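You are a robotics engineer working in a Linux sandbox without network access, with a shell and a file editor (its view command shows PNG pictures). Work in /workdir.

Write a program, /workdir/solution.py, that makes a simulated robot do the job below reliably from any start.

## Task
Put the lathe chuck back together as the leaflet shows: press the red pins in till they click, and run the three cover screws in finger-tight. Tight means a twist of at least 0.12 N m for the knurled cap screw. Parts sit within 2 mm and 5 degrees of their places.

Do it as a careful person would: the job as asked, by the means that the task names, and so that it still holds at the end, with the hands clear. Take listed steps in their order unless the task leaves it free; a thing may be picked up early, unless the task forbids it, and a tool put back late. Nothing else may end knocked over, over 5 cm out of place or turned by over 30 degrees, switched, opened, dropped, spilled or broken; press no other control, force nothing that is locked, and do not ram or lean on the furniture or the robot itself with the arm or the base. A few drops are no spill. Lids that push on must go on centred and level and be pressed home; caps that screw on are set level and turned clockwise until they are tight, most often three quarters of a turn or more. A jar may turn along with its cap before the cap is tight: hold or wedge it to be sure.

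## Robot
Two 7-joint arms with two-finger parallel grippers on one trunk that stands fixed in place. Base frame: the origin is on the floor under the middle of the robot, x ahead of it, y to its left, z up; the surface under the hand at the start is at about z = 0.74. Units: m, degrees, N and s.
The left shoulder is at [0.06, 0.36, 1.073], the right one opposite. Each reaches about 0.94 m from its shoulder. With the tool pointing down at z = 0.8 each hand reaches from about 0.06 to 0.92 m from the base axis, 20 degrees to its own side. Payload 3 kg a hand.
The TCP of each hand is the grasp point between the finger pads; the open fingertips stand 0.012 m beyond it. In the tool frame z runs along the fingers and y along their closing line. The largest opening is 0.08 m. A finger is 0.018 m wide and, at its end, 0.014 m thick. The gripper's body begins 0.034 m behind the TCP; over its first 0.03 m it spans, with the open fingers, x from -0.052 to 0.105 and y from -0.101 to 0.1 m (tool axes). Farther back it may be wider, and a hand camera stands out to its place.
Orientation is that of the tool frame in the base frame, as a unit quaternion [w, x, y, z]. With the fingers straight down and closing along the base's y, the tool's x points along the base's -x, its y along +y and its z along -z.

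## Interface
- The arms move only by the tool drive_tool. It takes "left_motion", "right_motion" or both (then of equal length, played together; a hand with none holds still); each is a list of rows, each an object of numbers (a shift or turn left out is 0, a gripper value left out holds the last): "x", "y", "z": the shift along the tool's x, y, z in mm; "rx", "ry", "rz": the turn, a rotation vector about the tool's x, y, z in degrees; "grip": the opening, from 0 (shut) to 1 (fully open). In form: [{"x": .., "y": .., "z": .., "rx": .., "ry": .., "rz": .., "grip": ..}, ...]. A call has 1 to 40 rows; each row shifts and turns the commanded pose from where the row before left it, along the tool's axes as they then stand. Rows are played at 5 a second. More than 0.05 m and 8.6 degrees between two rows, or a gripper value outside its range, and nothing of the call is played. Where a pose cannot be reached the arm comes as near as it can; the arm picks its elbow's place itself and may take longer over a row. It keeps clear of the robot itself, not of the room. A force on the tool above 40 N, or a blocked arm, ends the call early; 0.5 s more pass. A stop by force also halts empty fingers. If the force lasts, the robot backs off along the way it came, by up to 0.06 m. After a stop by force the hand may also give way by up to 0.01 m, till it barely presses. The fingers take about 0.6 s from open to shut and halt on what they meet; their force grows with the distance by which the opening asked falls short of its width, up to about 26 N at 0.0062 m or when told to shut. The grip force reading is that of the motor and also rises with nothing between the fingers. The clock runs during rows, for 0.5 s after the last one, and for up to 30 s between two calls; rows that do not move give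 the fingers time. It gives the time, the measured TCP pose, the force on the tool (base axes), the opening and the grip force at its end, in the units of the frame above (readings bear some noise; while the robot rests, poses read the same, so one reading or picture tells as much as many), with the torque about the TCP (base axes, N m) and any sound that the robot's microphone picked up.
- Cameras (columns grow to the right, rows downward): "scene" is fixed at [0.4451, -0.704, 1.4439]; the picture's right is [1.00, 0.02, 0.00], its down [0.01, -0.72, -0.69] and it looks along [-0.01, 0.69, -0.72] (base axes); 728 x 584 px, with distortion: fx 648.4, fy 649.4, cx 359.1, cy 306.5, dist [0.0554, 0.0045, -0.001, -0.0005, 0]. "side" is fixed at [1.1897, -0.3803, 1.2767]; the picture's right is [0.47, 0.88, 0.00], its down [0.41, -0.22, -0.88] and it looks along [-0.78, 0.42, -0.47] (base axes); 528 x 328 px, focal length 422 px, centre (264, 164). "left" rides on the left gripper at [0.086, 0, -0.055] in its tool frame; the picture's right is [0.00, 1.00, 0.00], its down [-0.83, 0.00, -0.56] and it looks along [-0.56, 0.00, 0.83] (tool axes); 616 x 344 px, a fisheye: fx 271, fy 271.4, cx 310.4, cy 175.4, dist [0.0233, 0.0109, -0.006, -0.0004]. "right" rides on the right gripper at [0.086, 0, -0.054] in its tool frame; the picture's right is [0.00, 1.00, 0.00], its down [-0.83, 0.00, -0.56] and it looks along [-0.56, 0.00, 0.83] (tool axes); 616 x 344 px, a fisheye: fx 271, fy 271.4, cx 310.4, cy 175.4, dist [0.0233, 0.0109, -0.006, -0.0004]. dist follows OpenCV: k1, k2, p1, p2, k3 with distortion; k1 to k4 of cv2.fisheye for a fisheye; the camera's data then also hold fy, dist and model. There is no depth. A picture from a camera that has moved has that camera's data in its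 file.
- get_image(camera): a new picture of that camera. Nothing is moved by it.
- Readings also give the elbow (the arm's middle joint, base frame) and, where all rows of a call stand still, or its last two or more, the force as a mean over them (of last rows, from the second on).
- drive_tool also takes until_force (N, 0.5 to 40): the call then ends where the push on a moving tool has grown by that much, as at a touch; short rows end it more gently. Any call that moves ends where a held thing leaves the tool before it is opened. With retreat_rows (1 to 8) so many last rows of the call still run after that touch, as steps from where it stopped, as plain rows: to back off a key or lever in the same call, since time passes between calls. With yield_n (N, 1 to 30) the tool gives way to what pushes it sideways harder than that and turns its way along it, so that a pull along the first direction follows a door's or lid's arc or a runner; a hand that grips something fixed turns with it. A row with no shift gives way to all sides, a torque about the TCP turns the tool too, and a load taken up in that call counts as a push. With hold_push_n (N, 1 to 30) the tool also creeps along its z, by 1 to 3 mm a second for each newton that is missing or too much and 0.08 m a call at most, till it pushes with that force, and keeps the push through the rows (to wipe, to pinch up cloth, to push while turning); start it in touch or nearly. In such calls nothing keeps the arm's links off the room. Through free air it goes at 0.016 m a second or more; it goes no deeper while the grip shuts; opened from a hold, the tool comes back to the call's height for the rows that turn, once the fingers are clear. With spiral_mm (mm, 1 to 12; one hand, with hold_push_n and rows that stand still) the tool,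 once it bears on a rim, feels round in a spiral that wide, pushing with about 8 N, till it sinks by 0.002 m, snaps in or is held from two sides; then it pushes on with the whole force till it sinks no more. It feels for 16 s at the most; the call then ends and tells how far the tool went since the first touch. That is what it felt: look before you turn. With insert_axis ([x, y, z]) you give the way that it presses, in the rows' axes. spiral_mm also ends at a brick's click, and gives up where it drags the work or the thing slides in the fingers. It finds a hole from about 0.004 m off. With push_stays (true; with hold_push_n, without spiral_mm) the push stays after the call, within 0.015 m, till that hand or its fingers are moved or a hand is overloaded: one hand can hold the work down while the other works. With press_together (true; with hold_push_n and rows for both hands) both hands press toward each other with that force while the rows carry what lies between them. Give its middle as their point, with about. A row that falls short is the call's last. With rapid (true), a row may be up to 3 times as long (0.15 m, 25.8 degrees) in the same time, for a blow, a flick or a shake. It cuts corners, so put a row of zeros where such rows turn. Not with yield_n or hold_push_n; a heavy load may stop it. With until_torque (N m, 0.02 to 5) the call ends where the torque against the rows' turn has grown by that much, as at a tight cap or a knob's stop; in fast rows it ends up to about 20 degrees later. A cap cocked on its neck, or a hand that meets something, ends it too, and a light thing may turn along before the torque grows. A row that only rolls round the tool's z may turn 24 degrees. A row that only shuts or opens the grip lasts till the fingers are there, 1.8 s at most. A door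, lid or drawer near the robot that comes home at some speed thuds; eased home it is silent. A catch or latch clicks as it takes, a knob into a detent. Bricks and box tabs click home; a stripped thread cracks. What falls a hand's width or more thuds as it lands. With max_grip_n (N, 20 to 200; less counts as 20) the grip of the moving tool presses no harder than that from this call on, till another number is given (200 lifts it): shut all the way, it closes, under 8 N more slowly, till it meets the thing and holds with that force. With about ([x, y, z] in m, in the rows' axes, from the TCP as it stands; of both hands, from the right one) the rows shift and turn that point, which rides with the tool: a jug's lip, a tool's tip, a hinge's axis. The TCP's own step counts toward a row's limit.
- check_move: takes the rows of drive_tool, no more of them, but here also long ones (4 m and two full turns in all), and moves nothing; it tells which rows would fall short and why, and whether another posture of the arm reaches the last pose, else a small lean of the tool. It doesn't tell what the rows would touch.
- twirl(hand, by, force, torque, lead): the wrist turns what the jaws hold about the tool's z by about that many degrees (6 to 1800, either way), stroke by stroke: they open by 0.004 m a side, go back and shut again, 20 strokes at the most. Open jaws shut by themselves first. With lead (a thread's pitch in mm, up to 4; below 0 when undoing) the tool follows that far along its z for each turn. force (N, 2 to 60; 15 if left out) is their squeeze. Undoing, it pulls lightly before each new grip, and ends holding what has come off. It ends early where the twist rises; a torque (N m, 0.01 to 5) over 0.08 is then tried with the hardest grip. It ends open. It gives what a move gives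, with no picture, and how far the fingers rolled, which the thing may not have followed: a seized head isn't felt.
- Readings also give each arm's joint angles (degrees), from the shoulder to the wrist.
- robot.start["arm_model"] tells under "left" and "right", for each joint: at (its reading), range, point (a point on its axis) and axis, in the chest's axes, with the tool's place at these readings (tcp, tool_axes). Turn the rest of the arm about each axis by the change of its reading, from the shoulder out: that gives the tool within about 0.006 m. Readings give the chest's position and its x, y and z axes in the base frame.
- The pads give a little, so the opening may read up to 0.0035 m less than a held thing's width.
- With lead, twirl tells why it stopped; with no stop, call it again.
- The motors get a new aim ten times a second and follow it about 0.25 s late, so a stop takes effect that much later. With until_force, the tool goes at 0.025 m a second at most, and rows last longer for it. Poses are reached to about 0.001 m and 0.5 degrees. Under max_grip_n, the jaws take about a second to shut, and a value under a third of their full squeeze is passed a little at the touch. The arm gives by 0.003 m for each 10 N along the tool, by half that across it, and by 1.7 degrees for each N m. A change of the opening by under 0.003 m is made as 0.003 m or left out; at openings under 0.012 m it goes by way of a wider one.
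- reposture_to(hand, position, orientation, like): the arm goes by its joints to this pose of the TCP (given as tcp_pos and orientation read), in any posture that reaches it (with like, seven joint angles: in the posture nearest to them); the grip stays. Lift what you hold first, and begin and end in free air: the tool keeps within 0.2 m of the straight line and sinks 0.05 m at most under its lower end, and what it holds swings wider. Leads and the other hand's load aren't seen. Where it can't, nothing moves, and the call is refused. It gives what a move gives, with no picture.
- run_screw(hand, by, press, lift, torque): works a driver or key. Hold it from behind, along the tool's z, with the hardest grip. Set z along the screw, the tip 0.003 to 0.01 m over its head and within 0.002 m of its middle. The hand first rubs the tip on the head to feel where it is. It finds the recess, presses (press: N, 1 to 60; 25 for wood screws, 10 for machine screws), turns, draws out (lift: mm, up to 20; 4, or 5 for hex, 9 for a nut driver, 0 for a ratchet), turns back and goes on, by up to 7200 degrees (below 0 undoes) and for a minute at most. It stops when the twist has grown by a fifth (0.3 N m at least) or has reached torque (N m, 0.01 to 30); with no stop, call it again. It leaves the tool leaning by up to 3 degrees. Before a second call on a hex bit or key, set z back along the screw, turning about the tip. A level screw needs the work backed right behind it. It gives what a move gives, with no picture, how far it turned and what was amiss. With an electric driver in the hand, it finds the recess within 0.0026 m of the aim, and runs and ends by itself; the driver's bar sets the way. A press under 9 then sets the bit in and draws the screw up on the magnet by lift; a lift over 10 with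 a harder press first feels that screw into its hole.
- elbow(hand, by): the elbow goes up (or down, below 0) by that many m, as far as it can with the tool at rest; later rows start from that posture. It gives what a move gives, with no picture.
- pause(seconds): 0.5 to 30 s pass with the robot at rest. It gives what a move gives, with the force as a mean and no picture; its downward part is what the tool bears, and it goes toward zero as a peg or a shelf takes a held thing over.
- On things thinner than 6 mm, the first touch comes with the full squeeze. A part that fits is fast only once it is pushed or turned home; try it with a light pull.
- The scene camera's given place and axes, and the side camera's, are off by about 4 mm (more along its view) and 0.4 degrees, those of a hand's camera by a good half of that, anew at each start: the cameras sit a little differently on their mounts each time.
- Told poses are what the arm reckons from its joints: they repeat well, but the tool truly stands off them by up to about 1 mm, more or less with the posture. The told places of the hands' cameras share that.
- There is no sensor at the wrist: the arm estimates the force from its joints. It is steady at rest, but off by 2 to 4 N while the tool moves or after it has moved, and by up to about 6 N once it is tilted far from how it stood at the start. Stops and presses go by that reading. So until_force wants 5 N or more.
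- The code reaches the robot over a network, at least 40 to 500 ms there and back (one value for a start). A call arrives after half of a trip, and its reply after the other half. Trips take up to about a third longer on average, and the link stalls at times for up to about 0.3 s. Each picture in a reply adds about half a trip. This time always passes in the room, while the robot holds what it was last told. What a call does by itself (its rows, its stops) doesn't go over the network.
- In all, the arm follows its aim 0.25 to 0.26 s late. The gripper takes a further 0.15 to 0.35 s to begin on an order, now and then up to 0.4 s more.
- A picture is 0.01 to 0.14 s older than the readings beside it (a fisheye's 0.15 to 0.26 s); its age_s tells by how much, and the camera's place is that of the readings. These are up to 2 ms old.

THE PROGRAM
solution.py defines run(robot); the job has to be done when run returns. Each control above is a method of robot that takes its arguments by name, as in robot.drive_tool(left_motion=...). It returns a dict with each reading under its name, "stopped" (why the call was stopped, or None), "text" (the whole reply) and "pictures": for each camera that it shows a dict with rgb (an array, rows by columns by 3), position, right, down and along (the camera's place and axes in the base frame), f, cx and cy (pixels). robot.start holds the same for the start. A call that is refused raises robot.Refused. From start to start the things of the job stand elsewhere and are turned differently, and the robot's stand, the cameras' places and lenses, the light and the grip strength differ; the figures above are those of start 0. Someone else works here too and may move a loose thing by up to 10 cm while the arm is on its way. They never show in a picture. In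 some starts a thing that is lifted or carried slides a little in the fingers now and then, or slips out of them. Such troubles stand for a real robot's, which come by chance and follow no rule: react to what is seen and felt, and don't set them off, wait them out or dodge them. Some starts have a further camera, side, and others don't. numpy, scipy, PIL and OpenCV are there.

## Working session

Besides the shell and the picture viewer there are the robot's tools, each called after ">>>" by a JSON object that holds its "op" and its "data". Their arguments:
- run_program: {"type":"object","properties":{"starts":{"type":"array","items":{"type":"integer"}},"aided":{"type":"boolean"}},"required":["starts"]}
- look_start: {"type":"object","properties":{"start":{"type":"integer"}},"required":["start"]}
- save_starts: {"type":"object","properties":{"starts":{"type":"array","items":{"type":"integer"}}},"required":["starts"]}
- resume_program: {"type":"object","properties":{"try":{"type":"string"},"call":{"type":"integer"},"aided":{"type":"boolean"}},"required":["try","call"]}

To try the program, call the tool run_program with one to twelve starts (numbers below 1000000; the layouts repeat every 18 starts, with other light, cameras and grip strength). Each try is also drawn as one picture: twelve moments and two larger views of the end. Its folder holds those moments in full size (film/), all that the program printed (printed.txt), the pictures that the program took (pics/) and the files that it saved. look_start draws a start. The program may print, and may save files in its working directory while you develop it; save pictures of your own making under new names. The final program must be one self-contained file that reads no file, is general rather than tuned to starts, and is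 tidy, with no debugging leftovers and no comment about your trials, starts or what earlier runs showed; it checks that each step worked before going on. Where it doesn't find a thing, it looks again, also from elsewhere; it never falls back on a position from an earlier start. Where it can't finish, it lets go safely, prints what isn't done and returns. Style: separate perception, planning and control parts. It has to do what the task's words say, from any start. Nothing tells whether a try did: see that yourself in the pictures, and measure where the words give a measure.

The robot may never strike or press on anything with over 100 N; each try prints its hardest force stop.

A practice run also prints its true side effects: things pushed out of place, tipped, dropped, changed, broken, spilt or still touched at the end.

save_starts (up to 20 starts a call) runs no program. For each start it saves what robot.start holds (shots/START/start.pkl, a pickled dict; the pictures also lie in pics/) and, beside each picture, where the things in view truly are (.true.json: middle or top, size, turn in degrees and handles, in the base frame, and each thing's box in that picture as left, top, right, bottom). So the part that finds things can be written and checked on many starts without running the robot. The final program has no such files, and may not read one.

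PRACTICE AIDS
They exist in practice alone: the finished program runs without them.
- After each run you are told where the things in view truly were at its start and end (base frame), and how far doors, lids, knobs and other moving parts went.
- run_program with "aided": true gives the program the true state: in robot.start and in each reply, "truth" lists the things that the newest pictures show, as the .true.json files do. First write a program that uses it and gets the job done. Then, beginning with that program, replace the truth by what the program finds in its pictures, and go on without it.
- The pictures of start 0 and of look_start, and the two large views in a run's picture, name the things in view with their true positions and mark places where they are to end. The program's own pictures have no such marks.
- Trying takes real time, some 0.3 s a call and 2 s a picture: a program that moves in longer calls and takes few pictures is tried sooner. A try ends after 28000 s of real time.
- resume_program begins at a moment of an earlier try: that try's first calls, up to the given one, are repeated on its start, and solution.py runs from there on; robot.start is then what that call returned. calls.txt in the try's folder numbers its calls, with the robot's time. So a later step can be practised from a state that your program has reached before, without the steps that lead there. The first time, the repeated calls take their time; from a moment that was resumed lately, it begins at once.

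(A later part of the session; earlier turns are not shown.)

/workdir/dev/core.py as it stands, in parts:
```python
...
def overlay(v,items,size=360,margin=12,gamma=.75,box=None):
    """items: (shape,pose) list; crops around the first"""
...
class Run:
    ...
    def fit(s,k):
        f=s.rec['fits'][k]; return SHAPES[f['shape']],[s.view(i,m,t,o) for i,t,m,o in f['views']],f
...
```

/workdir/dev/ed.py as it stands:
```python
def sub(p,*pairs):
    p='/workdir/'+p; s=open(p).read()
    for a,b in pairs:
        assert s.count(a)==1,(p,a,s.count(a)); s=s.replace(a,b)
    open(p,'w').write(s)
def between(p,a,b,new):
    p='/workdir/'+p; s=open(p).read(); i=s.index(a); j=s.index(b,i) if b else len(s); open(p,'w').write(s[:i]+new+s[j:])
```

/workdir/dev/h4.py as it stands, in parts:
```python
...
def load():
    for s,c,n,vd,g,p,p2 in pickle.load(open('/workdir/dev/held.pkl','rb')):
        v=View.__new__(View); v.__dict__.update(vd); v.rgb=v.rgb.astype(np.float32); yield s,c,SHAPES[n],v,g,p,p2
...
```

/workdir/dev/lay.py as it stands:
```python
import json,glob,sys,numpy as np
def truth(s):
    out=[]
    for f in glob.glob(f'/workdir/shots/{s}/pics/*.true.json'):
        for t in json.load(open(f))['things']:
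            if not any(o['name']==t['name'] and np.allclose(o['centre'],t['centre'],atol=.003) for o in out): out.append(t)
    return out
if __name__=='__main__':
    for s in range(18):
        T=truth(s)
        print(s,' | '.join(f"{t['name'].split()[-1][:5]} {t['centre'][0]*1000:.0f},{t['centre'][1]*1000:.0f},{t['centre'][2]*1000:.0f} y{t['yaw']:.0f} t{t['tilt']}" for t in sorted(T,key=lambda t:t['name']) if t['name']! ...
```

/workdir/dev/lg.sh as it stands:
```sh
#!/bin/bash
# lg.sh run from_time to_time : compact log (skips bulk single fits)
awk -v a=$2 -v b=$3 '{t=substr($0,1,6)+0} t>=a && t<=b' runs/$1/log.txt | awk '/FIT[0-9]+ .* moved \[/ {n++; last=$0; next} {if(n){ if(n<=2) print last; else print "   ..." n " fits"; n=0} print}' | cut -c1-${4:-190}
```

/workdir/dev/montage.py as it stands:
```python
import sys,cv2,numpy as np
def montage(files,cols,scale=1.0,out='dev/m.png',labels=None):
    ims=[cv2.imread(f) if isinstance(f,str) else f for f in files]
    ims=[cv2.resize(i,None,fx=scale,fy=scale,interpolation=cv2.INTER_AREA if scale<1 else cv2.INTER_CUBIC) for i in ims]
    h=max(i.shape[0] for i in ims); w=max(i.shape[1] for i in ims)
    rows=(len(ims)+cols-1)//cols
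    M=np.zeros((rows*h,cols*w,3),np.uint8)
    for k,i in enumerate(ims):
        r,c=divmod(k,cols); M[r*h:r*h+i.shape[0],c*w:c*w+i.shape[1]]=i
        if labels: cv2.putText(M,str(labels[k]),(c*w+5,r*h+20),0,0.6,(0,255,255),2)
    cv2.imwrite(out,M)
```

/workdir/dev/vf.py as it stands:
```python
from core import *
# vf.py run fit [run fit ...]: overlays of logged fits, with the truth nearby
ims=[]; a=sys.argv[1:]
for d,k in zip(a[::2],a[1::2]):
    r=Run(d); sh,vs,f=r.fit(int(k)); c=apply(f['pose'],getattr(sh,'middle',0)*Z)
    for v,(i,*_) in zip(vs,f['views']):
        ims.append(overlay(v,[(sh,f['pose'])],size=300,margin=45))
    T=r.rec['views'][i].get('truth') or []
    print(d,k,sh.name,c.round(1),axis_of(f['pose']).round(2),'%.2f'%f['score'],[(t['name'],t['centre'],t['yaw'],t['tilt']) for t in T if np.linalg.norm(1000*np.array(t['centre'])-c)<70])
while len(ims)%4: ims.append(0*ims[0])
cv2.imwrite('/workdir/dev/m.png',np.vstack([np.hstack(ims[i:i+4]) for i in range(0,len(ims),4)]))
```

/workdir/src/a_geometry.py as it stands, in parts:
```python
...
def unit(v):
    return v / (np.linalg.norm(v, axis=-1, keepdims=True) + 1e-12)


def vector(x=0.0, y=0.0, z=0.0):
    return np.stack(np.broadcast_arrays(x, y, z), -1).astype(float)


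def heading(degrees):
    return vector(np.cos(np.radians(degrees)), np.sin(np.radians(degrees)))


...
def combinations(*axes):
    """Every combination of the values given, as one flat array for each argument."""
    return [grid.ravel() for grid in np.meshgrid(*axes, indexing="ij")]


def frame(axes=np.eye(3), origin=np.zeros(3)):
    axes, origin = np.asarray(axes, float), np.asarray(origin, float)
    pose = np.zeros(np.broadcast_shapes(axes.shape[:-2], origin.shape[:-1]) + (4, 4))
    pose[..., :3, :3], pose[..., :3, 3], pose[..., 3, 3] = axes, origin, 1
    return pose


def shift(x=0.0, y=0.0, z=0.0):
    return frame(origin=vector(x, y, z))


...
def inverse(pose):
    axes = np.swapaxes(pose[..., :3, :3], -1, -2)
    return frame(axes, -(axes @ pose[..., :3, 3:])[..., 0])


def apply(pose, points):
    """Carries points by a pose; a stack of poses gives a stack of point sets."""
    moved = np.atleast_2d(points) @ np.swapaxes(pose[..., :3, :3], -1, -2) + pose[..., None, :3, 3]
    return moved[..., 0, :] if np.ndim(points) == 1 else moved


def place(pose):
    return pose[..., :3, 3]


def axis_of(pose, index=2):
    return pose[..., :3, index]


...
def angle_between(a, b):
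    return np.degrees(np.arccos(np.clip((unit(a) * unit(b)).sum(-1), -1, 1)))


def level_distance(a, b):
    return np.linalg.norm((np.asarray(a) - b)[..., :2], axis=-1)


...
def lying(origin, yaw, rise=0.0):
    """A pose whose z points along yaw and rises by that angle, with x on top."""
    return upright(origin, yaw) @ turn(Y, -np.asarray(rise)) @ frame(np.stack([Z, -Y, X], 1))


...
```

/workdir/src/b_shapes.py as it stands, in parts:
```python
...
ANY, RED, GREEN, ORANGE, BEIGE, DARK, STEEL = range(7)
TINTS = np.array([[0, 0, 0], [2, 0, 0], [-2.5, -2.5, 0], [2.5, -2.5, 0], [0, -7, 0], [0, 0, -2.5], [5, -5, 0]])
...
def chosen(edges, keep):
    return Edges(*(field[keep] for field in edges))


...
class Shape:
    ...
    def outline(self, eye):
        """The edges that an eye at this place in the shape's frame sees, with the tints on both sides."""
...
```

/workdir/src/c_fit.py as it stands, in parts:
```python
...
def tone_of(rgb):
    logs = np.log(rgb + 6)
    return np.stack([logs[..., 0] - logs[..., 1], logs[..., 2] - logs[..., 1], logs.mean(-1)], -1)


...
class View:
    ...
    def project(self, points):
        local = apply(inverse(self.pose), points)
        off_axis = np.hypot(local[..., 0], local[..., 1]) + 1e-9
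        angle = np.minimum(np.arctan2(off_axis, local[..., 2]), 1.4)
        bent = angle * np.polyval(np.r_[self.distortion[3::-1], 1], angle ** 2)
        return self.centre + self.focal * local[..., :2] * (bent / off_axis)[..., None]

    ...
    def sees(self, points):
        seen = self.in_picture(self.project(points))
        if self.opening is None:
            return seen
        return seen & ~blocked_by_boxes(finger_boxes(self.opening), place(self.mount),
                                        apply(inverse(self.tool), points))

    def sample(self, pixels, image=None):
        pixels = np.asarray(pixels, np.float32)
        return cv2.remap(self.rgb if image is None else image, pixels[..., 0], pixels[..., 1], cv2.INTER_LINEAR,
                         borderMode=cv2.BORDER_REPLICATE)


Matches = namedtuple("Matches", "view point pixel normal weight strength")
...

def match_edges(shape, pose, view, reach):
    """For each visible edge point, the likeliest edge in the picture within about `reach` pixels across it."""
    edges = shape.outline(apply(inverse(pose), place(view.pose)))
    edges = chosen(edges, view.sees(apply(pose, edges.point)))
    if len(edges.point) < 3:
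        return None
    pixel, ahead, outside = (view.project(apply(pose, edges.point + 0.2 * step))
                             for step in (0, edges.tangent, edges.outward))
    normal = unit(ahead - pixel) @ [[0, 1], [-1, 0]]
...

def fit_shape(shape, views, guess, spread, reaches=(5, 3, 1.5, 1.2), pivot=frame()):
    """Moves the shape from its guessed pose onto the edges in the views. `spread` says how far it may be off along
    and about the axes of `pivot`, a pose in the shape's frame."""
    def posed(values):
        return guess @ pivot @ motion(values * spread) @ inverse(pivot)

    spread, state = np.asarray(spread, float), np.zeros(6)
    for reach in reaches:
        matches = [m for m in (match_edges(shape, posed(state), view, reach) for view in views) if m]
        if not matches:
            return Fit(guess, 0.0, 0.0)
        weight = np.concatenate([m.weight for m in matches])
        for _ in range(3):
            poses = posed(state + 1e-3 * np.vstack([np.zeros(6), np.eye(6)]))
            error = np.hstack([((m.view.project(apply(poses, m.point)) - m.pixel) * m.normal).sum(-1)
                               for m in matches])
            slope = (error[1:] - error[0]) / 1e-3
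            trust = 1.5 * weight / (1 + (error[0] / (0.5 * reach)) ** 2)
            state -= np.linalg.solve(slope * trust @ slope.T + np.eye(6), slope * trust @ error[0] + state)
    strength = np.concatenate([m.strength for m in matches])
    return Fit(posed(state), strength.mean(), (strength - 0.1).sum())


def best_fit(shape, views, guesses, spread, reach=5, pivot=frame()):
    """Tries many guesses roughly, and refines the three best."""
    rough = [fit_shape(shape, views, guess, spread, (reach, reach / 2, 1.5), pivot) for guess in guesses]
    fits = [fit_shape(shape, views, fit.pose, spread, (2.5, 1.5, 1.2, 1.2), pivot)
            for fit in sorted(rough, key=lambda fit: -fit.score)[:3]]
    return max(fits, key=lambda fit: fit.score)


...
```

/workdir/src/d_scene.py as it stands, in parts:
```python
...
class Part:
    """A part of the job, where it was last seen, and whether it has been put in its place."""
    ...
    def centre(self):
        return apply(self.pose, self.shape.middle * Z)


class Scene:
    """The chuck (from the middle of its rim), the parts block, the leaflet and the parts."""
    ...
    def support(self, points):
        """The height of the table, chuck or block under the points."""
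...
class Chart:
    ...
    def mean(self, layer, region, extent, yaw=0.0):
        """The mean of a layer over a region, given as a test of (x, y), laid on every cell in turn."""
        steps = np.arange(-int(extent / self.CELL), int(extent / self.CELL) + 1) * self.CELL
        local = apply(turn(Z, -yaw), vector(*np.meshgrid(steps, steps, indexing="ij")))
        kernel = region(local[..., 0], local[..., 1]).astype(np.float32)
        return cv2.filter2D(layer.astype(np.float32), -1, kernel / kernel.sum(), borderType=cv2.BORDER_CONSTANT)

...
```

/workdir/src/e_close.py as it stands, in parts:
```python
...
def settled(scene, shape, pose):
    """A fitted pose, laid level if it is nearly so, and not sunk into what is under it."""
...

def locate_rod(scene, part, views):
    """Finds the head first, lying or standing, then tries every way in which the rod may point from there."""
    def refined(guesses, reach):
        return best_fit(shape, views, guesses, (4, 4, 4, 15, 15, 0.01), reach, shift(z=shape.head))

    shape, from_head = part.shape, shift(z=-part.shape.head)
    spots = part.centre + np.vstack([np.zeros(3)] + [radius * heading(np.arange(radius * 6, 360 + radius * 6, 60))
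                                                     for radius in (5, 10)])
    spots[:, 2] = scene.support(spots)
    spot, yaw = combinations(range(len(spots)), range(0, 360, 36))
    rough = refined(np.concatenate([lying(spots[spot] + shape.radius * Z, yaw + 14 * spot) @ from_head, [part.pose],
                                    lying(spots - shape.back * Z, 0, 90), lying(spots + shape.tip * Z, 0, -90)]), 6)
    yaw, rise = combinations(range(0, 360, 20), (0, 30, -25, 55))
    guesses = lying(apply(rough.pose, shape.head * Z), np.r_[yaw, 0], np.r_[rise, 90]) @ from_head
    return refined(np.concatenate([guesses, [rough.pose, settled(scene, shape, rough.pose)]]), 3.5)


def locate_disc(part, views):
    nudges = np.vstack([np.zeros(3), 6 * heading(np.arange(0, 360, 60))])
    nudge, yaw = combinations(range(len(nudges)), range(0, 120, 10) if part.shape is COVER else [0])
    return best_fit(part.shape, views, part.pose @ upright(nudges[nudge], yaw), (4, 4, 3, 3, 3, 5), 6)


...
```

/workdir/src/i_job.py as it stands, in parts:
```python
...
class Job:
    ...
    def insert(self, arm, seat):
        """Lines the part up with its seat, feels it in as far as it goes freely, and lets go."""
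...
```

```bash
cd /workdir && python - <<'E'
import sys; sys.path.insert(0,'dev')
from ed import *
between('src/c_fit.py','def match_edges(','def fit_shape(','''def edge_strength(edges, contrast, inner, outer):
    """How much a contrast between these colours counts as each of the edges (along the first axis)."""
    step, agreement = tone_of(inner) - tone_of(outer), []
    for tint, sign in ((edges.inside, 1), (edges.outside, -1)):
        along = sign * (step * TINTS[tint][:, None]).sum(-1)
        agreement.append(np.clip(np.where((tint == STEEL)[:, None], np.abs(along), along), 0, 1))
    crease = (edges.inside == edges.outside)[:, None]
    return contrast / (contrast + 0.15) * np.where(crease, 0.45, 0.15 + 0.85 * np.maximum(*agreement))


def contrast_of(step, inner, outer):
    return np.linalg.norm(step, axis=-1) / (np.linalg.norm(inner + outer, axis=-1) / 2 + 60)


def match_edges(shape, pose, view, reach):
    """For each visible edge point, the likeliest edge in the picture within about `reach` pixels across it."""
    edges = shape.outline(apply(inverse(pose), place(view.pose)))
    edges = chosen(edges, view.sees(apply(pose, edges.point)))
    if len(edges.point) < 3:
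        return None
    pixel, ahead, outside = (view.project(apply(pose, edges.point + 0.2 * step))
                             for step in (0, edges.tangent, edges.outward))
    normal = unit(ahead - pixel) @ [[0, 1], [-1, 0]]
    normal *= np.sign(((outside - pixel) * normal).sum(1))[:, None]
    half = int(5 * reach) + 5
    offsets = np.arange(-half, half + 1) / 2
    colour = view.sample(pixel[:, None] + offsets[:, None] * normal[:, None])
    contrast = contrast_of(colour[:, 6:-2] - colour[:, 2:-6], colour[:, :-8], colour[:, 8:])
    strength, offsets = edge_strength(edges, contrast, colour[:, :-8], colour[:, 8:]), offsets[4:-4]
    before, here, after = contrast[:, :-2], contrast[:, 1:-1], contrast[:, 2:]
    merit = strength[:, 1:-1] * (here >= before) * (here >= after) * np.exp(-0.5 * (offsets[1:-1] / reach) ** 2)
    best = np.arange(len(pixel)), merit.argmax(1)
    between = 0.25 * (before - after)[best] / ((before + after - 2 * here)[best] - 1e-9)
    found = pixel + (offsets[1:-1][best[1]] + np.clip(between, -0.25, 0.25))[:, None] * normal
    crease = edges.inside == edges.outside
    return Matches(view, edges.point, found, normal, merit[best] ** 2, merit[best] / np.where(crease, 0.6, 1))


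def scan(shape, views, pose, shifts):
    """A rough score of the shape's outline for each of many shifts of this pose."""
    score = np.zeros(len(shifts))
    for view in views:
        edges = shape.outline(apply(inverse(pose), place(view.pose)))
        inner, outer = (view.sample(view.project(apply(pose, edges.point + side * edges.outward)[:, None] + shifts))
                        for side in (-1.7, 1.7))
        score += edge_strength(edges, contrast_of(inner - outer, inner, outer), inner, outer).mean(0)
    return score


''')
between('src/e_close.py','def locate_rod(','def locate_disc(','''def rod_guesses(scene, shape, views, centre, span):
    """The likeliest poses of a rod that lies or stands within `span` of a place."""
    spots = centre + vector(*combinations(*2 * [np.arange(-span, span + 1, 2.5)]))
    spots[:, 2] = scene.support(spots)
    base, guesses = vector(*centre[:2], np.median(spots[:, 2])), []
    flat = lying(base + shape.radius * Z, np.arange(0, 360, 12)) @ shift(z=-shape.middle)
    for pose in list(flat) + [lying(base - shape.back * Z, 0, 90), lying(base + shape.tip * Z, 0, -90)]:
        score = scan(shape, views, pose, spots - base)
        guesses.append((score.max(), frame(origin=spots[score.argmax()] - base) @ pose))
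    return [pose for _, pose in sorted(guesses, key=lambda guess: -guess[0])[:12]]


def locate_rod(scene, part, views):
    """Finds the head first, lying or standing, then tries every way in which the rod may point from there."""
    def refined(guesses, reach):
        return best_fit(shape, views, guesses, (4, 4, 4, 15, 15, 0.01), reach, shift(z=shape.head))

    shape = part.shape
    rough = refined(rod_guesses(scene, shape, views, part.centre, shape.tip / 2 + 8) + [part.pose], 4)
    yaw, rise = combinations(range(0, 360, 20), (0, 30, -25, 55))
    guesses = lying(apply(rough.pose, shape.head * Z), np.r_[yaw, 0], np.r_[rise, 90]) @ shift(z=-shape.head)
    return refined(np.concatenate([guesses, [rough.pose, settled(scene, shape, rough.pose)]]), 3.5)


''')
E
cat > dev/k4.py <<'E'
from core import *
D=pickle.load(open('/workdir/dev/close.pkl','rb')); rng=np.random.default_rng(1); R={}
part_i=int(sys.argv[1]); jit=float(sys.argv[2]); res=[]
for n,o in enumerate(D):
    if n%2!=part_i: continue
    r=R.setdefault(o['run'],Run(o['run'])); sh,vs,f=r.fit(o['k']); sc=Scene(); sc.chuck,sc.block=o['chuck'],o['block']
    start=frame(origin=jit*(sh.tip/2+8)*heading(rng.uniform(0,360))*rng.uniform(.3,1))@o['start']
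    t0=time.time(); fit=locate_rod(sc,Part(sh,start),vs); dt=time.time()-t0
    old=r.rec['fits'][o['k']+1]; c=apply(fit.pose,sh.middle*Z); co=apply(old['pose'],sh.middle*Z)
    e=level_distance(c,1000*np.array(o['truth']['centre'])) if o['truth'] else -1
    eo=level_distance(co,1000*np.array(o['truth']['centre'])) if o['truth'] else -1
    res.append((sh.name,e,fit.score,dt))
    if e>2.5 or e<0 or abs(fit.score-old['score'])>.03: print(o['run'][-7:],o['k'],sh.name,'err %.1f (%.1f) score %.2f (%.2f) ev %.0f'%(e,eo,fit.score,old['score'],fit.evidence),c.round(),axis_of(fit.pose).round(2))
for nm in ('pinion','red pin','screw'):
    a=np.array([x[1:] for x in res if x[0]==nm and x[1]>=0]); print(nm,len(a),'err med %.1f'%np.median(a[:,0]),'score min %.2f med %.2f'%(a[:,1].min(),np.median(a[:,1])),'t %.1f'%a[:,2].mean())
E
cd dev; export OMP_NUM_THREADS=1; (python k4.py 0 0 > k4a.txt &  python k4.py 1 0 > k4b.txt; wait); cat k4a.txt k4b.txt
```

```text
start12 111 pinion err -1.0 (-1.0) score 0.17 (0.17) ev 16 [637. -26. 749.] [-0.18  0.98  0.05]
start12 22366 screw err 0.4 (24.1) score 0.39 (0.30) ev 43 [ 451. -256.  748.] [-0.97 -0.25  0.01]
start12 22378 screw err 29.8 (29.8) score 0.28 (0.29) ev 26 [ 468. -273.  747.] [0.86 0.49 0.14]
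start17 136 pinion err -1.0 (-1.0) score 0.16 (0.15) ev 13 [ 541. -386.  749.] [ 0.56 -0.83 -0.  ]
start17 6646 pinion err -1.0 (-1.0) score 0.16 (0.16) ev 13 [340. -15. 749.] [ 0.26 -0.97  0.01]
_start2 441 screw err -1.0 (-1.0) score 0.05 (0.03) ev -8 [309. 107. 753.] [-0.61 -0.02  0.79]
_start3 83 pinion err 0.4 (1.7) score 0.35 (0.19) ev 60 [ 439. -252.  759.] [ 1.   -0.    0.01]
_start3 527 screw err 0.9 (1.6) score 0.46 (0.25) ev 49 [ 620. -199.  748.] [-1.   -0.02 -0.02]
_start5 149 pinion err 0.6 (8.7) score 0.41 (0.17) ev 71 [ 390. -238.  749.] [ 0.86 -0.51  0.03]
pinion 24 err med 0.5 score min 0.27 med 0.31 t 2.7
red pin 31 err med 0.6 score min 0.38 med 0.46 t 1.2
screw 28 err med 0.4 score min 0.28 med 0.45 t 1.3
start12 105 pinion err 1.2 (6.8) score 0.32 (0.16) ev 45 [ 519. -242.  764.] [-0.04  0.    1.  ]
start12 120 pinion err -1.0 (-1.0) score 0.15 (0.15) ev 12 [551. -34. 751.] [-0.57  0.81  0.14]
start12 22372 screw err 0.6 (25.1) score 0.41 (0.32) ev 46 [ 450. -255.  748.] [-0.97 -0.26 -0.01]
start14 138 pinion err 0.7 (18.7) score 0.36 (0.16) ev 62 [ 414. -243.  750.] [-0.84  0.54  0.01]
start16 100 pinion err -1.0 (-1.0) score 0.40 (0.24) ev 62 [ 424. -225.  764.] [-0.01  0.01  1.  ]
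start17 144 pinion err -1.0 (-1.0) score 0.15 (0.15) ev 9 [343. -11. 756.] [ 0.42 -0.36  0.83]
_start5 143 pinion err -1.0 (-1.0) score 0.39 (0.27) ev 61 [ 360. -220.  764.] [-0.05 -0.    1.  ]
pinion 23 err med 0.3 score min 0.26 med 0.30 t 2.7
red pin 28 err med 0.5 score min 0.42 med 0.46 t 1.2
screw 31 err med 0.5 score min 0.34 med 0.45 t 1.3
```

```bash
cd /workdir/dev; export OMP_NUM_THREADS=1; (python k4.py 0 0.7 > k4a.txt &  python k4.py 1 0.7 > k4b.txt; wait); cat k4a.txt k4b.txt | grep -v "err -1"; cd ..; dev/lg.sh 021_start12 1900 2400 150 | grep -E "SETB|FIT.*screw.*score [0-9.]+ *$" | head -20
```

```text
start12 22366 screw err 24.0 (24.1) score 0.29 (0.30) ev 28 [ 467. -274.  746.] [-0.78 -0.6  -0.14]
start12 22378 screw err 29.8 (29.8) score 0.28 (0.29) ev 26 [ 468. -273.  746.] [0.86 0.48 0.15]
_start3 83 pinion err 0.4 (1.7) score 0.35 (0.19) ev 60 [ 439. -252.  759.] [ 1.   -0.    0.01]
_start3 527 screw err 0.9 (1.6) score 0.46 (0.25) ev 49 [ 620. -199.  748.] [-1.   -0.02 -0.02]
_start5 149 pinion err 0.6 (8.7) score 0.41 (0.17) ev 71 [ 390. -238.  749.] [ 0.86 -0.51  0.03]
pinion 24 err med 0.5 score min 0.27 med 0.31 t 2.6
red pin 31 err med 0.6 score min 0.38 med 0.46 t 1.1
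screw 28 err med 0.5 score min 0.28 med 0.46 t 1.2
start10 2662 screw err 0.6 (0.7) score 0.53 (0.49) ev 51 [ 526. -422.  749.] [ 0.8   0.6  -0.02]
start12 105 pinion err 1.1 (6.8) score 0.32 (0.16) ev 45 [ 519. -242.  764.] [-0.04  0.    1.  ]
start12 22372 screw err 26.0 (25.1) score 0.27 (0.32) ev 25 [ 469. -274.  744.] [0.91 0.4  0.08]
start14 138 pinion err 0.7 (18.7) score 0.36 (0.16) ev 62 [ 414. -243.  750.] [-0.84  0.54  0.01]
start16 13277 red pin err 6.5 (1.0) score 0.30 (0.43) ev 18 [ 515. -469.  752.] [-0.3   0.15 -0.94]
pinion 23 err med 0.3 score min 0.26 med 0.30 t 2.6
red pin 28 err med 0.5 score min 0.30 med 0.46 t 1.1
screw 31 err med 0.5 score min 0.27 med 0.45 t 1.2
1914.9 FIT22290 screw pics [743, 745] at [559.4  -46.53 748.2 ] axis [-0.51  0.86 -0.02] score 0.5  
1914.9 FIT22291 screw pics [743, 745] at [559.4  -46.52 748.19] axis [-0.51  0.86 -0.01] score 0.5  
1948.8 FIT22294 screw pics [760, 762] at [ 514.62 -188.47  748.17] axis [-1.   -0.   -0.03] score 0.47  
1948.8 FIT22295 screw pics [760, 762] at [ 514.62 -188.53  748.22] axis [-1.   -0.01 -0.03] score 0.47  
2097.7 FIT22366 screw pics [840, 842] at [ 467.13 -271.6   747.75] axis [-0.87 -0.46  0.18] score 0.29  
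2097.7 FIT22367 screw pics [840, 842] at [ 468.2  -273.08  746.12] axis [-0.79 -0.6  -0.16] score 0.3  
2110.6 SETBACK the fingers met something on the way down
2144.3 FIT22372 screw pics [863, 865] at [ 467.29 -271.7   747.91] axis [-0.88 -0.45  0.15] score 0.28  
2144.3 FIT22373 screw pics [863, 865] at [ 469.28 -272.31  746.81] axis [-0.72 -0.61 -0.34] score 0.32  
2159.5 SETBACK the fingers met something on the way down
2191.5 FIT22378 screw pics [886, 888] at [ 466.74 -273.86  746.35] axis [0.86 0.49 0.13] score 0.29  
2191.5 FIT22379 screw pics [886, 888] at [ 466.68 -273.82  746.2 ] axis [0.86 0.48 0.15] score 0.29  
2202.6 SETBACK it has been moved
2254.2 FIT22385 screw pics [914, 916] at [ 447.42 -251.87  748.41] axis [-0.96 -0.27 -0.  ] score 0.43  
2254.2 FIT22386 screw pics [914, 916] at [ 447.4  -251.69  748.28] axis [-0.97 -0.24 -0.01] score 0.44  
```

```bash
cd /workdir; grep -n -B1 "met something" runs/021_start15/log.txt | cut -c1-120;  grep -B14 "met something" runs/021_start15/log.txt | grep -E "FIT.*screw" | cut -c1-140; cd dev; python vf.py 021_start12 22367 021_start12 22379
```

```text
903- 998.4  #458 r m3 [ 527.3 -193.3  770.1] F [-1.1 -1.  -2.2] w 20.3 j7 -26 _force=10 STOP3
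904: 998.4 SETBACK the fingers met something on the way down
--
1061-1236.8  #564 r m3 [ 528.8 -194.   769. ] F [ 1.2 -1.1 -1.3] w 19.8 j7 -28 _force=10 STOP3
1062:1236.8 SETBACK the fingers met something on the way down
 982.5 FIT494 screw pics [449, 452] at [ 533.1  -184.24  748.65] axis [-0.62 -0.78 -0.02] score 0.38  
 982.5 FIT495 screw pics [449, 452] at [ 533.1  -184.22  748.65] axis [-0.63 -0.78 -0.02] score 0.38  
 993.9 FIT496 screw pics [456] at [ 533.02 -183.93  748.38] axis [-0.63 -0.78  0.  ] score 0.39 moved [-0.38  0.24 -0.18 -0.11  0.27 -0.  ]
1224.3 FIT558 screw pics [556, 559] at [ 533.21 -184.2   748.67] axis [-0.61 -0.79 -0.01] score 0.37  
1224.3 FIT559 screw pics [556, 559] at [ 533.21 -184.19  748.68] axis [-0.61 -0.79 -0.02] score 0.37  
1232.0 FIT560 screw pics [562] at [ 533.16 -184.    748.47] axis [-0.61 -0.79  0.  ] score 0.42 moved [-0.29  0.15 -0.12 -0.01  0.14 -0.  ]
021_start12 22367 screw [ 467.1 -273.9  745.9] [-0.79 -0.6  -0.16] 0.30 [('pinion', [0.477, -0.267, 0.749], -61.0, 90), ('knurled cap screw', [0.451, -0.256, 0.748], 106.0, 89)]
021_start12 22379 screw [ 467.9 -273.1  746.4] [0.86 0.48 0.15] 0.29 [('pinion', [0.477, -0.267, 0.749], -61.0, 90), ('knurled cap screw', [0.446, -0.253, 0.748], 105.0, 89)]
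```

View /workdir/dev/m.png

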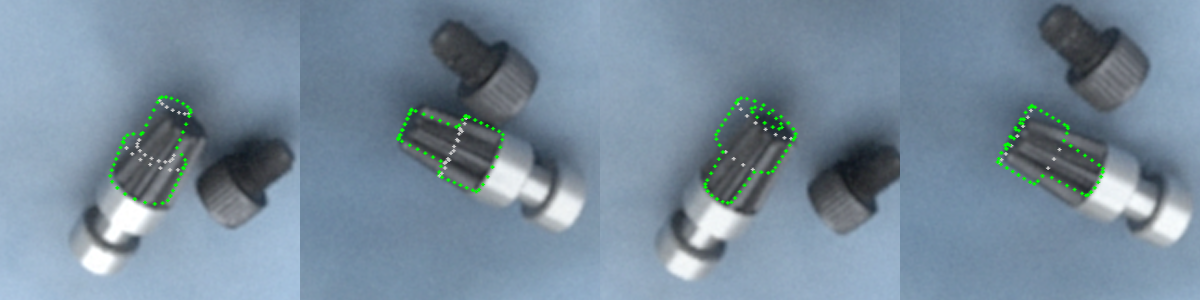

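```bash
cd /workdir; dev/lg.sh 021_start16 450 2000 140 | grep -v -E " (J|m[0-9]+) \[|pics \[[0-9]+, [0-9]+, |block" | awk '/\.\.\.2[0-9]+ fits/ {skip=12; print; next} skip>0 {skip--; next} {print}' | sed 's/ F \[[^]]*\]//' | head -90
```

```text
 451.3  #198 r g [620.4 -49.3 825.4] w 79.9 j7 -143  
 456.3 FIT176 red pin pics [200, 202] at [599.72 -62.63 757.58] axis [-0.94 -0.32 -0.14] score 0.46  
 456.3 FIT177 red pin pics [200, 202] at [599.7  -62.6  757.46] axis [-0.94 -0.32 -0.13] score 0.46  
 464.0  #203 r g [607.8 -73.  851.5] w 23.4 j7 -57  
 468.2 FIT178 red pin pics [206] at [599.66 -62.61 757.49] axis [-0.95 -0.33  0.  ] score 0.01 moved [ 0.  0. -0. -0.  0.  0.]
 468.2 SETBACK it has been moved
 474.4  #209 l g [ 400.3  470.  1050.1] w 80.0 j7 -12  
   ...2152 fits
 516.6  #215 r g [ 400.3 -470.2 1050.1] w 79.7 j7 -12  
 523.5 FIT2343 red pin pics [217, 219] at [502.79 -65.63 809.35] axis [-0.52  0.85  0.02] score 0.25  
 523.5 FIT2344 red pin pics [217, 219] at [502.84 -65.45 808.17] axis [-0.66  0.57  0.49] score 0.25  
 536.8  #220 r g [505.6 -73.9 851.4] w 31.4 j7 -20  
 538.5 FIT2345 red pin pics [222] at [502.11 -65.22 807.73] axis [-0.66  0.57  0.49] score 0.17 moved [-0.73 -0.31  0.39  0.13 -0.19 -0.  ]
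 544.7  #225 r g [500.  -69.9 819. ] w 0.0 j7 -25  
 544.7 SETBACK the fingers closed to 0.0 mm, which is not its width
   ...2152 fits
 598.6  #237 r g [ 400.  -470.3 1050.5] w 80.0 j7 -12  
 619.7 FIT4514 red pin pics [243, 245] at [ 361.52 -278.94  747.21] axis [ 0.3  -0.95 -0.03] score 0.49  
 619.7 FIT4515 red pin pics [243, 245] at [ 361.52 -278.94  747.21] axis [ 0.3  -0.95 -0.03] score 0.49  
 628.1  #246 r g [ 375.8 -269.9  805.2] w 23.5 j7 -171  
 634.4 FIT4516 red pin pics [248] at [ 361.12 -279.38  747.09] axis [ 0.3  -0.95  0.  ] score 0.52 moved [ 0.14  0.51  0.3  -0.09  0.02  0. 
 640.6  #251 r g [ 358.8 -271.7  755. ] w 11.3 j7 25  
 655.4  #256 r g [ 423.3 -260.1  754.8] w 21.4 j7 -153  
 658.5  #258 r g [ 422.2 -260.2  798.8] w 80.0 j7 -153  
 663.6 FIT4518 red pin pics [260, 262] at [ 415.04 -262.37  747.95] axis [-1.   -0.02 -0.02] score 0.5  
 663.6 FIT4519 red pin pics [260, 262] at [ 415.05 -262.36  747.95] axis [-1.   -0.01 -0.02] score 0.5  
 668.6  #263 r g [ 418.2 -253.6  807. ] w 18.0 j7 -71  
 671.8 FIT4520 red pin pics [265] at [ 415.18 -262.2   747.02] axis [-1.   -0.01 -0.  ] score 0.5 moved [ 0.07  0.16 -0.13 -0.4  -0.05  0.  
 678.2  #268 r g [ 403.9 -262.5  753.7] w 4.9 j7 17  
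 679.9 SETBACK the robot refused a move: it found no way there; nothing moved
 679.9 #270 REFUSED reposture_to {'hand': 'right', 'position': [0.425, -0.23, 0.85], 'orientation': [-0.21949819938655465, 0.756797807733378
 679.9 SETBACK the robot refused a move: it found no way there; nothing moved
 679.9 #271 REFUSED reposture_to {'hand': 'right', 'position': [0.425, -0.23, 0.9], 'orientation': [-0.21949819938655465, 0.7567978077333786
 682.8 SETBACK the robot refused a move: it found no way there; nothing moved
 682.8 #273 REFUSED reposture_to {'hand': 'right', 'position': [0.425, -0.23, 0.85], 'orientation': [-0.21949819938655465, 0.756797807733378
 691.6  #276 l g [ 399.9  469.9 1049.9] w 19.8 j7 -13  
   ...61 fits
 702.7  #282 l g [ 418.1 -208.   862. ] w 11.8 j7 72  
 703.8  #283 r g [ 425.6 -229.8  849.6] w 21.8 j7 -152  
   ...6 fits
 725.7  #295 l g [490.6   1.4 829.7] w 19.6 j7 18  
 725.7 FIT4588 red pin pics [296] at [490.36   1.6  816.45] axis [-0.   -0.01 -1.  ] score 0.35 moved [-0.46 -0.38 -0.91  0.4  -0.28 -0.  ]
 725.7 NOTE released True
 728.7  #298 l g [490.7   3.4 839.5] w 0.0 j7 17  
 734.5 NOTE height 5.75
 746.3 NOTE height 0.26
 753.3  #311 r g [ 399.8 -469.6 1050. ] w 80.0 j7 -13  
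 759.5 FIT4590 red pin pics [313, 315] at [ 511.21 -476.24  746.62] axis [-0.21 -0.83 -0.52] score 0.36  
 759.5 FIT4591 red pin pics [313, 315] at [ 513.75 -467.68  752.51] axis [0.24 0.82 0.51] score 0.46  
 765.6  #316 r g [ 513.7 -468.   806.8] w 24.0 j7 -137  
 770.6 FIT4592 red pin pics [318] at [ 513.91 -468.06  752.63] axis [0.23 0.82 0.52] score 0.44 moved [ 0.26  0.26 -0.22  0.33  0.2  -0.  ]
 776.9  #321 r g [ 512.5 -480.4  761.7] w 0.0 j7 26  
 776.9 SETBACK the fingers closed to 0.0 mm, which is not its width
 782.6  #324 l g [ 400.   470.1 1049.7] w 79.9 j7 -12  
 793.5  #330 r g [ 399.8 -469.9 1050.2] w 80.0 j7 -12  
 814.0 FIT4596 red pin pics [337, 339] at [599.57 -62.49 757.56] axis [-0.94 -0.34 -0.01] score 0.48  
 814.0 FIT4597 red pin pics [337, 339] at [599.57 -62.49 757.55] axis [-0.94 -0.35 -0.01] score 0.48  
 821.0  #340 r g [599.  -71.9 850.5] w 24.0 j7 -26  
 824.5 FIT4598 red pin pics [343] at [599.57 -62.49 757.49] axis [-0.94 -0.35  0.  ] score 0.01 moved [ 0.  0. -0. -0.  0.  0.]
 824.5 SETBACK it has been moved
   ...2152 fits
 879.2  #355 r g [ 399.9 -470.  1050.4] w 80.0 j7 -12  
 898.0 FIT6767 red pin pics [361, 363] at [ 514.32 -463.06  752.08] axis [0.1  0.84 0.54] score 0.46  
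 898.0 FIT6768 red pin pics [361, 363] at [ 514.24 -463.01  752.23] axis [0.09 0.84 0.54] score 0.46  
 904.2  #364 r g [ 519.5 -475.3  807.1] w 23.8 j7 9  
 906.3 FIT6769 red pin pics [366] at [ 514.2  -463.53  752.25] axis [0.08 0.84 0.54] score 0.45 moved [ 0.3   0.01 -0.43  0.53  0.27 -0.  ]
 912.7  #369 r g [ 512.9 -476.1  759.6] w 10.3 j7 26  
 913.6 SETBACK the red pin slipped out of the fingers
 928.2  #378 r g [ 399.8 -469.5 1050.2] w 80.0 j7 -12  
 972.8 FIT6776 red pin pics [394, 396] at [599.46 -62.52 757.54] axis [-0.94 -0.33  0.  ] score 0.47  
 972.8 FIT6777 red pin pics [394, 396] at [599.47 -62.52 757.54] axis [-0.94 -0.33  0.  ] score 0.47  
 980.1  #397 r g [599.4 -74.4 850.4] w 24.1 j7 -26  
 983.6 FIT6778 red pin pics [400] at [599.47 -62.52 757.49] axis [-0.94 -0.33  0.  ] score 0.01 moved [ 0. -0. -0.  0.  0.  0.]
 983.6 SETBACK it has been moved
   ...2152 fits
1030.8  #408 r g [ 400.5 -469.6 1050.1] w 80.0 j7 -12  
1038.6 FIT8943 red pin pics [410, 412] at [498.58 -52.96 812.54] axis [ 0.36  0.93 -0.03] score 0.26  
1038.6 FIT8944 red pin pics [410, 412] at [495.9  -62.73 814.05] axis [-0.01 -0.77  0.64] score 0.28  
1045.0  #413 r g [ 525.4 -104.2  929. ] w 23.2 j7 -88  
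1047.5 FIT8945 red pin pics [415] at [495.38 -63.28 813.8 ] axis [-0.01 -0.77  0.63] score 0.15 moved [-0.55  0.52  0.27  0.02 -0.09  0.  ]
1047.5 SETBACK it has been moved
   ...2152 fits
1092.8  #422 r g [ 399.9 -470.1 1050.1] w 80.0 j7 -12  
1099.7 FIT11110 red pin pics [424, 426] at [498.66 -61.23 809.52] axis [-0.28  0.96  0.04] score 0.21  
1099.7 FIT11111 red pin pics [424, 426] at [499.94 -69.12 812.18] axis [-0.51 -0.24  0.83] score 0.26  
1099.7 SETBACK no hand can get at the red pin
   ...2152 fits
1160.2 FIT13277 red pin pics [434, 436] at [ 513.85 -471.11  746.41] axis [-0.08 -0.86 -0.51] score 0.33  
1160.2 FIT13278 red pin pics [434, 436] at [ 514.68 -462.55  752.51] axis [0.11 0.82 0.56] score 0.43  
1166.2  #437 r g [ 513.2 -460.3  806.9] w 23.2 j7 -136  
```

```bash
cd /workdir; dev/lg.sh 021_start16 765 778 170 | grep "#"; dev/lg.sh 021_start16 904 914 170 | grep "#"; cd dev; cat > k5.py <<'E'
from core import *
r=Run('021_start16'); ims=[]
for k in (4591,4592,6768):
    sh,vs,f=r.fit(k)
    for v in vs: ims.append(overlay(v,[(sh,f['pose'])],size=300,margin=55))
    if k==4592:
        T=vs[0].tool; print('pitch',angle_between(axis_of(T),-Z),T.round(2))
        print([t for t in r.rec['views'][f['views'][0][0]]['truth'] if t['name']=='retaining pin'])
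        blk=[g['pose'] for g in r.rec['fits'][:k] if g['shape']=='block'][-1]; print('pin in block frame',place(inverse(blk)@f['pose']),axis_of(inverse(blk)@f['pose']))
while len(ims)%3: ims.append(0*ims[0])
cv2.imwrite('m.png',np.vstack([np.hstack(ims[i:i+3]) for i in range(0,len(ims),3)]))
E
python k5.py
```

```text
 765.6  #316 r g [ 513.7 -468.   806.8] F [-0.4 -0.5 -0.3] w 24.0 j7 -137  
 770.6  #317 r J [ 512.4 -480.1  805.8] F [-0.5 -0.3  1.1] w 24.0 [-14  23  -9 132  50  50  30]  
 773.6  #319 r m9 [ 511.3 -479.6  769.3] F [ 0.4 -0.1 -1.5] w 24.0 j7 27 _force=10 
 775.5  #320 r m6 [ 512.4 -479.7  760.7] F [ 0.5  0.  -0.2] w 24.0 j7 25 _force=8 
 776.9  #321 r g [ 512.5 -480.4  761.7] F [-0.9 -2.   4.6] w 0.0 j7 26  
 904.2  #364 r g [ 519.5 -475.3  807.1] F [0.8 0.7 1.3] w 23.8 j7 9  
 906.3  #365 r J [ 512.4 -475.3  804.6] F [-0.8 -1.1  0.3] w 23.8 [-14  23  -8 132  51  49  31]  
 909.2  #367 r m9 [ 513.2 -476.4  769.6] F [-0.2  1.   0.4] w 23.8 j7 27 _force=10 
 911.4  #368 r m7 [ 513.2 -475.7  758.9] F [0.2 0.1 0.8] w 23.8 j7 26 _force=8 
 912.7  #369 r g [ 512.9 -476.1  759.6] F [ 0.2 -0.3  2. ] w 10.3 j7 26  
 913.6  #370 r m4 [ 512.7 -475.8  781.8] F [1.  0.9 1.9] w 0.0 j7 28  stopped in row 2 (right hand): the held thing left the tool; the commanded pose is now the measured 
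pitch 33.901087367303745 [[   0.06    1.      0.04  512.4 ]
 [   0.83   -0.07    0.56 -480.1 ]
 [   0.56    0.     -0.83  805.8 ]
 [   0.      0.      0.      1.  ]]
[{'name': 'retaining pin', 'centre': [0.599, -0.062, 0.756], 'size': [0.013, 0.013, 0.021], 'yaw': -70.0, 'tilt': 90, 'foot_top_z': [0.749, 0.763]}, {'name': 'retaining pin', 'centre': [0.514, -0.468, 0.751], 'size': [0.013, 0.013, 0.021], 'yaw': -128.0, 'tilt': 125, 'foot_top_z': [0.738, 0.763]}, {'name': 'retaining pin', 'centre': [0.49, 0.002, 0.81], 'size': [0.013, 0.013, 0.021], 'yaw': -99.0, 'tilt': 0, 'foot_top_z': [0.8, 0.821]}]
pin in block frame [ -37.31 -109.71   12.03] [0.25 0.82 0.52]
```

View /workdir/dev/m.png

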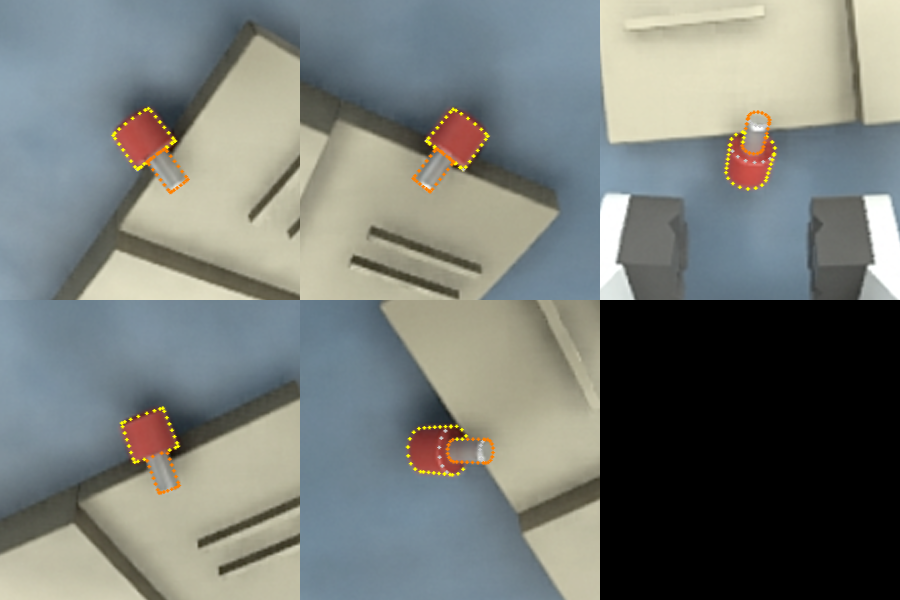

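```bash
cd /workdir; dev/lg.sh 021_start17 300 2000 175 | grep -v -E "pics \[[0-9]+, [0-9]+, [0-9]|block|refused a move| g \[" | awk '/\.\.\.2[0-9]+ fits/ {skip=12; print; next} skip>0 {skip--; next} {print}' | sed 's/ F \[[^]]*\]//; s/.orientation.*//' | awk 'NR<=22 || /SETB|FIT|stopped|fits/' | head -60
```

```text
 300.2  #149 r m5 [432.  -78.1 805.3] w 17.4 j7 -26 _force=8 STOP3
 300.2 SETBACK it stuck 4.3 mm short of its place
 301.8  #150 r m5 [ 411.2 -103.1  803.9] w 17.4 j7 -18  
 303.1  #151 r m3 [ 410.2 -103.5  827.7] w 17.4 j7 -20  
 305.1  #152 r m2 [ 410.1 -103.9  853.3] w 17.4 j7 -22  
 309.2  #153 r J [ 382.9 -277.9  801.8] w 17.4 [   5   12    3  151   25   45 -164]  
 313.3  #154 r m17 [ 382.2 -277.3  756. ] w 17.4 j7 -167 _force=6 
 316.2  #156 r m5 [ 382.3 -277.5  801.7] w 27.3 j7 -163  
 320.7  #157 r J [ 400.4 -470.4 1049.9] w 27.3 [ -8 -33  -9 154  -6  59 -13]  
 324.8  #159 r J [ 372.9 -264.7  808.3] w 79.8 [-34   6  44 167 -26  10   6]  
 324.8 #161 REFUSED reposture_to {'hand': 'right', 'position': [0.3616059823379802, -0.25999973738963694, 0.8082074891996937], 
 327.8  #162 r J [ 430.3 -149.6  950. ] w 79.8 [ 17 -10  13 150   4  40  27]  
 327.8 #163 REFUSED reposture_to {'hand': 'right', 'position': [0.3616059823379802, -0.25999973738963694, 0.8082074891996937], 
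 329.2  #164 r m3 [ 430.1 -150.3  999.9] w 79.8 j7 26  
 329.2 #165 REFUSED reposture_to {'hand': 'right', 'position': [0.3616059823379802, -0.25999973738963694, 0.8082074891996937], 
 330.9  #166 r m4 [ 430.4 -150.1 1050.3] w 79.8 j7 25  
 330.9 #167 REFUSED reposture_to {'hand': 'right', 'position': [0.3616059823379802, -0.25999973738963694, 0.8082074891996937], 
 332.5  #168 r J [ 430.  -330.   949.8] w 79.8 [  4 -19   0 159   0  40   4]  
 332.5 #169 REFUSED reposture_to {'hand': 'right', 'position': [0.3616059823379802, -0.25999973738963694, 0.8082074891996937], 
 334.2  #170 r m4 [ 429.7 -330.1 1000.3] w 79.8 j7 4  
 334.2 #171 REFUSED reposture_to {'hand': 'right', 'position': [0.3616059823379802, -0.25999973738963694, 0.8082074891996937], 
 335.8  #172 r m3 [ 429.4 -330.1 1050.1] w 79.8 j7 4  
 335.8 SETBACK there is no clear way for the right hand
 369.0 FIT136 pinion pics [187, 189] at [ 527.8  -366.62  749.5 ] axis [ 0.56 -0.83 -0.  ] score 0.15  
 369.0 FIT137 pinion pics [187, 189] at [ 527.77 -366.63  749.54] axis [ 0.56 -0.83 -0.  ] score 0.15  
 369.0 SETBACK it is not where it was seen
 431.0 FIT144 pinion pics [211, 215] at [341.67 -19.08 749.5 ] axis [-0.28  0.96 -0.06] score 0.14  
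 431.0 FIT145 pinion pics [211, 215] at [333.27  -2.05 736.6 ] axis [ 0.43 -0.36  0.83] score 0.15  
 431.0 SETBACK it is not where it was seen
   ...2152 fits
 487.5 FIT2310 pinion pics [224, 226] at [481.26  -3.28 780.05] axis [-0.46  0.88  0.11] score 0.2  
 487.5 FIT2311 pinion pics [224, 226] at [482.24  -2.27 783.  ] axis [-0.48  0.87  0.05] score 0.21  
 487.5 FIT2312 screw pics [224, 226] at [466.15  16.6  785.15] axis [-0.9  -0.19 -0.39] score 0.2  
 487.5 FIT2313 screw pics [224, 226] at [466.17  16.65 785.53] axis [-0.88 -0.24 -0.41] score 0.22  
 487.5 SETBACK no hand can get at the pinion
   ...2152 fits
 557.2 FIT4478 pinion pics [234, 236] at [470.63   6.71 780.51] axis [ 0.04 -0.04  1.  ] score 0.26  
 557.2 FIT4479 pinion pics [234, 236] at [470.33   6.36 780.39] axis [ 0.04 -0.02  1.  ] score 0.26  
 557.2 FIT4480 screw pics [234, 236] at [460.55  21.4  776.25] axis [-0.57  0.8  -0.17] score 0.28  
 557.2 FIT4481 screw pics [234, 236] at [463.62  20.23 775.14] axis [ 0.13  0.9  -0.41] score 0.28  
 557.2 SETBACK no hand can get at the pinion
   ...2152 fits
 624.0 FIT6646 pinion pics [243, 247] at [333.75   7.34 748.2 ] axis [ 0.28 -0.96  0.03] score 0.15  
 624.0 FIT6647 pinion pics [243, 247] at [334.04   7.43 748.63] axis [ 0.26 -0.97 -0.  ] score 0.16  
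 624.0 SETBACK it is not where it was seen
 704.4  #278 r m8 [ 857.2 -353.6 1008.3] w 79.8 j7 -70  stopped in row 2 (right hand): the force on the tool passed its limit at 58 N (the readings are from
 704.4 SETBACK a move of the right hand was stopped: stopped in row 2 (right hand): the force on the tool passed its limit at 58 N (the readings are from after the stop); the 
   ...2152 fits
 751.5 SETBACK there is no clear way for the right hand
```

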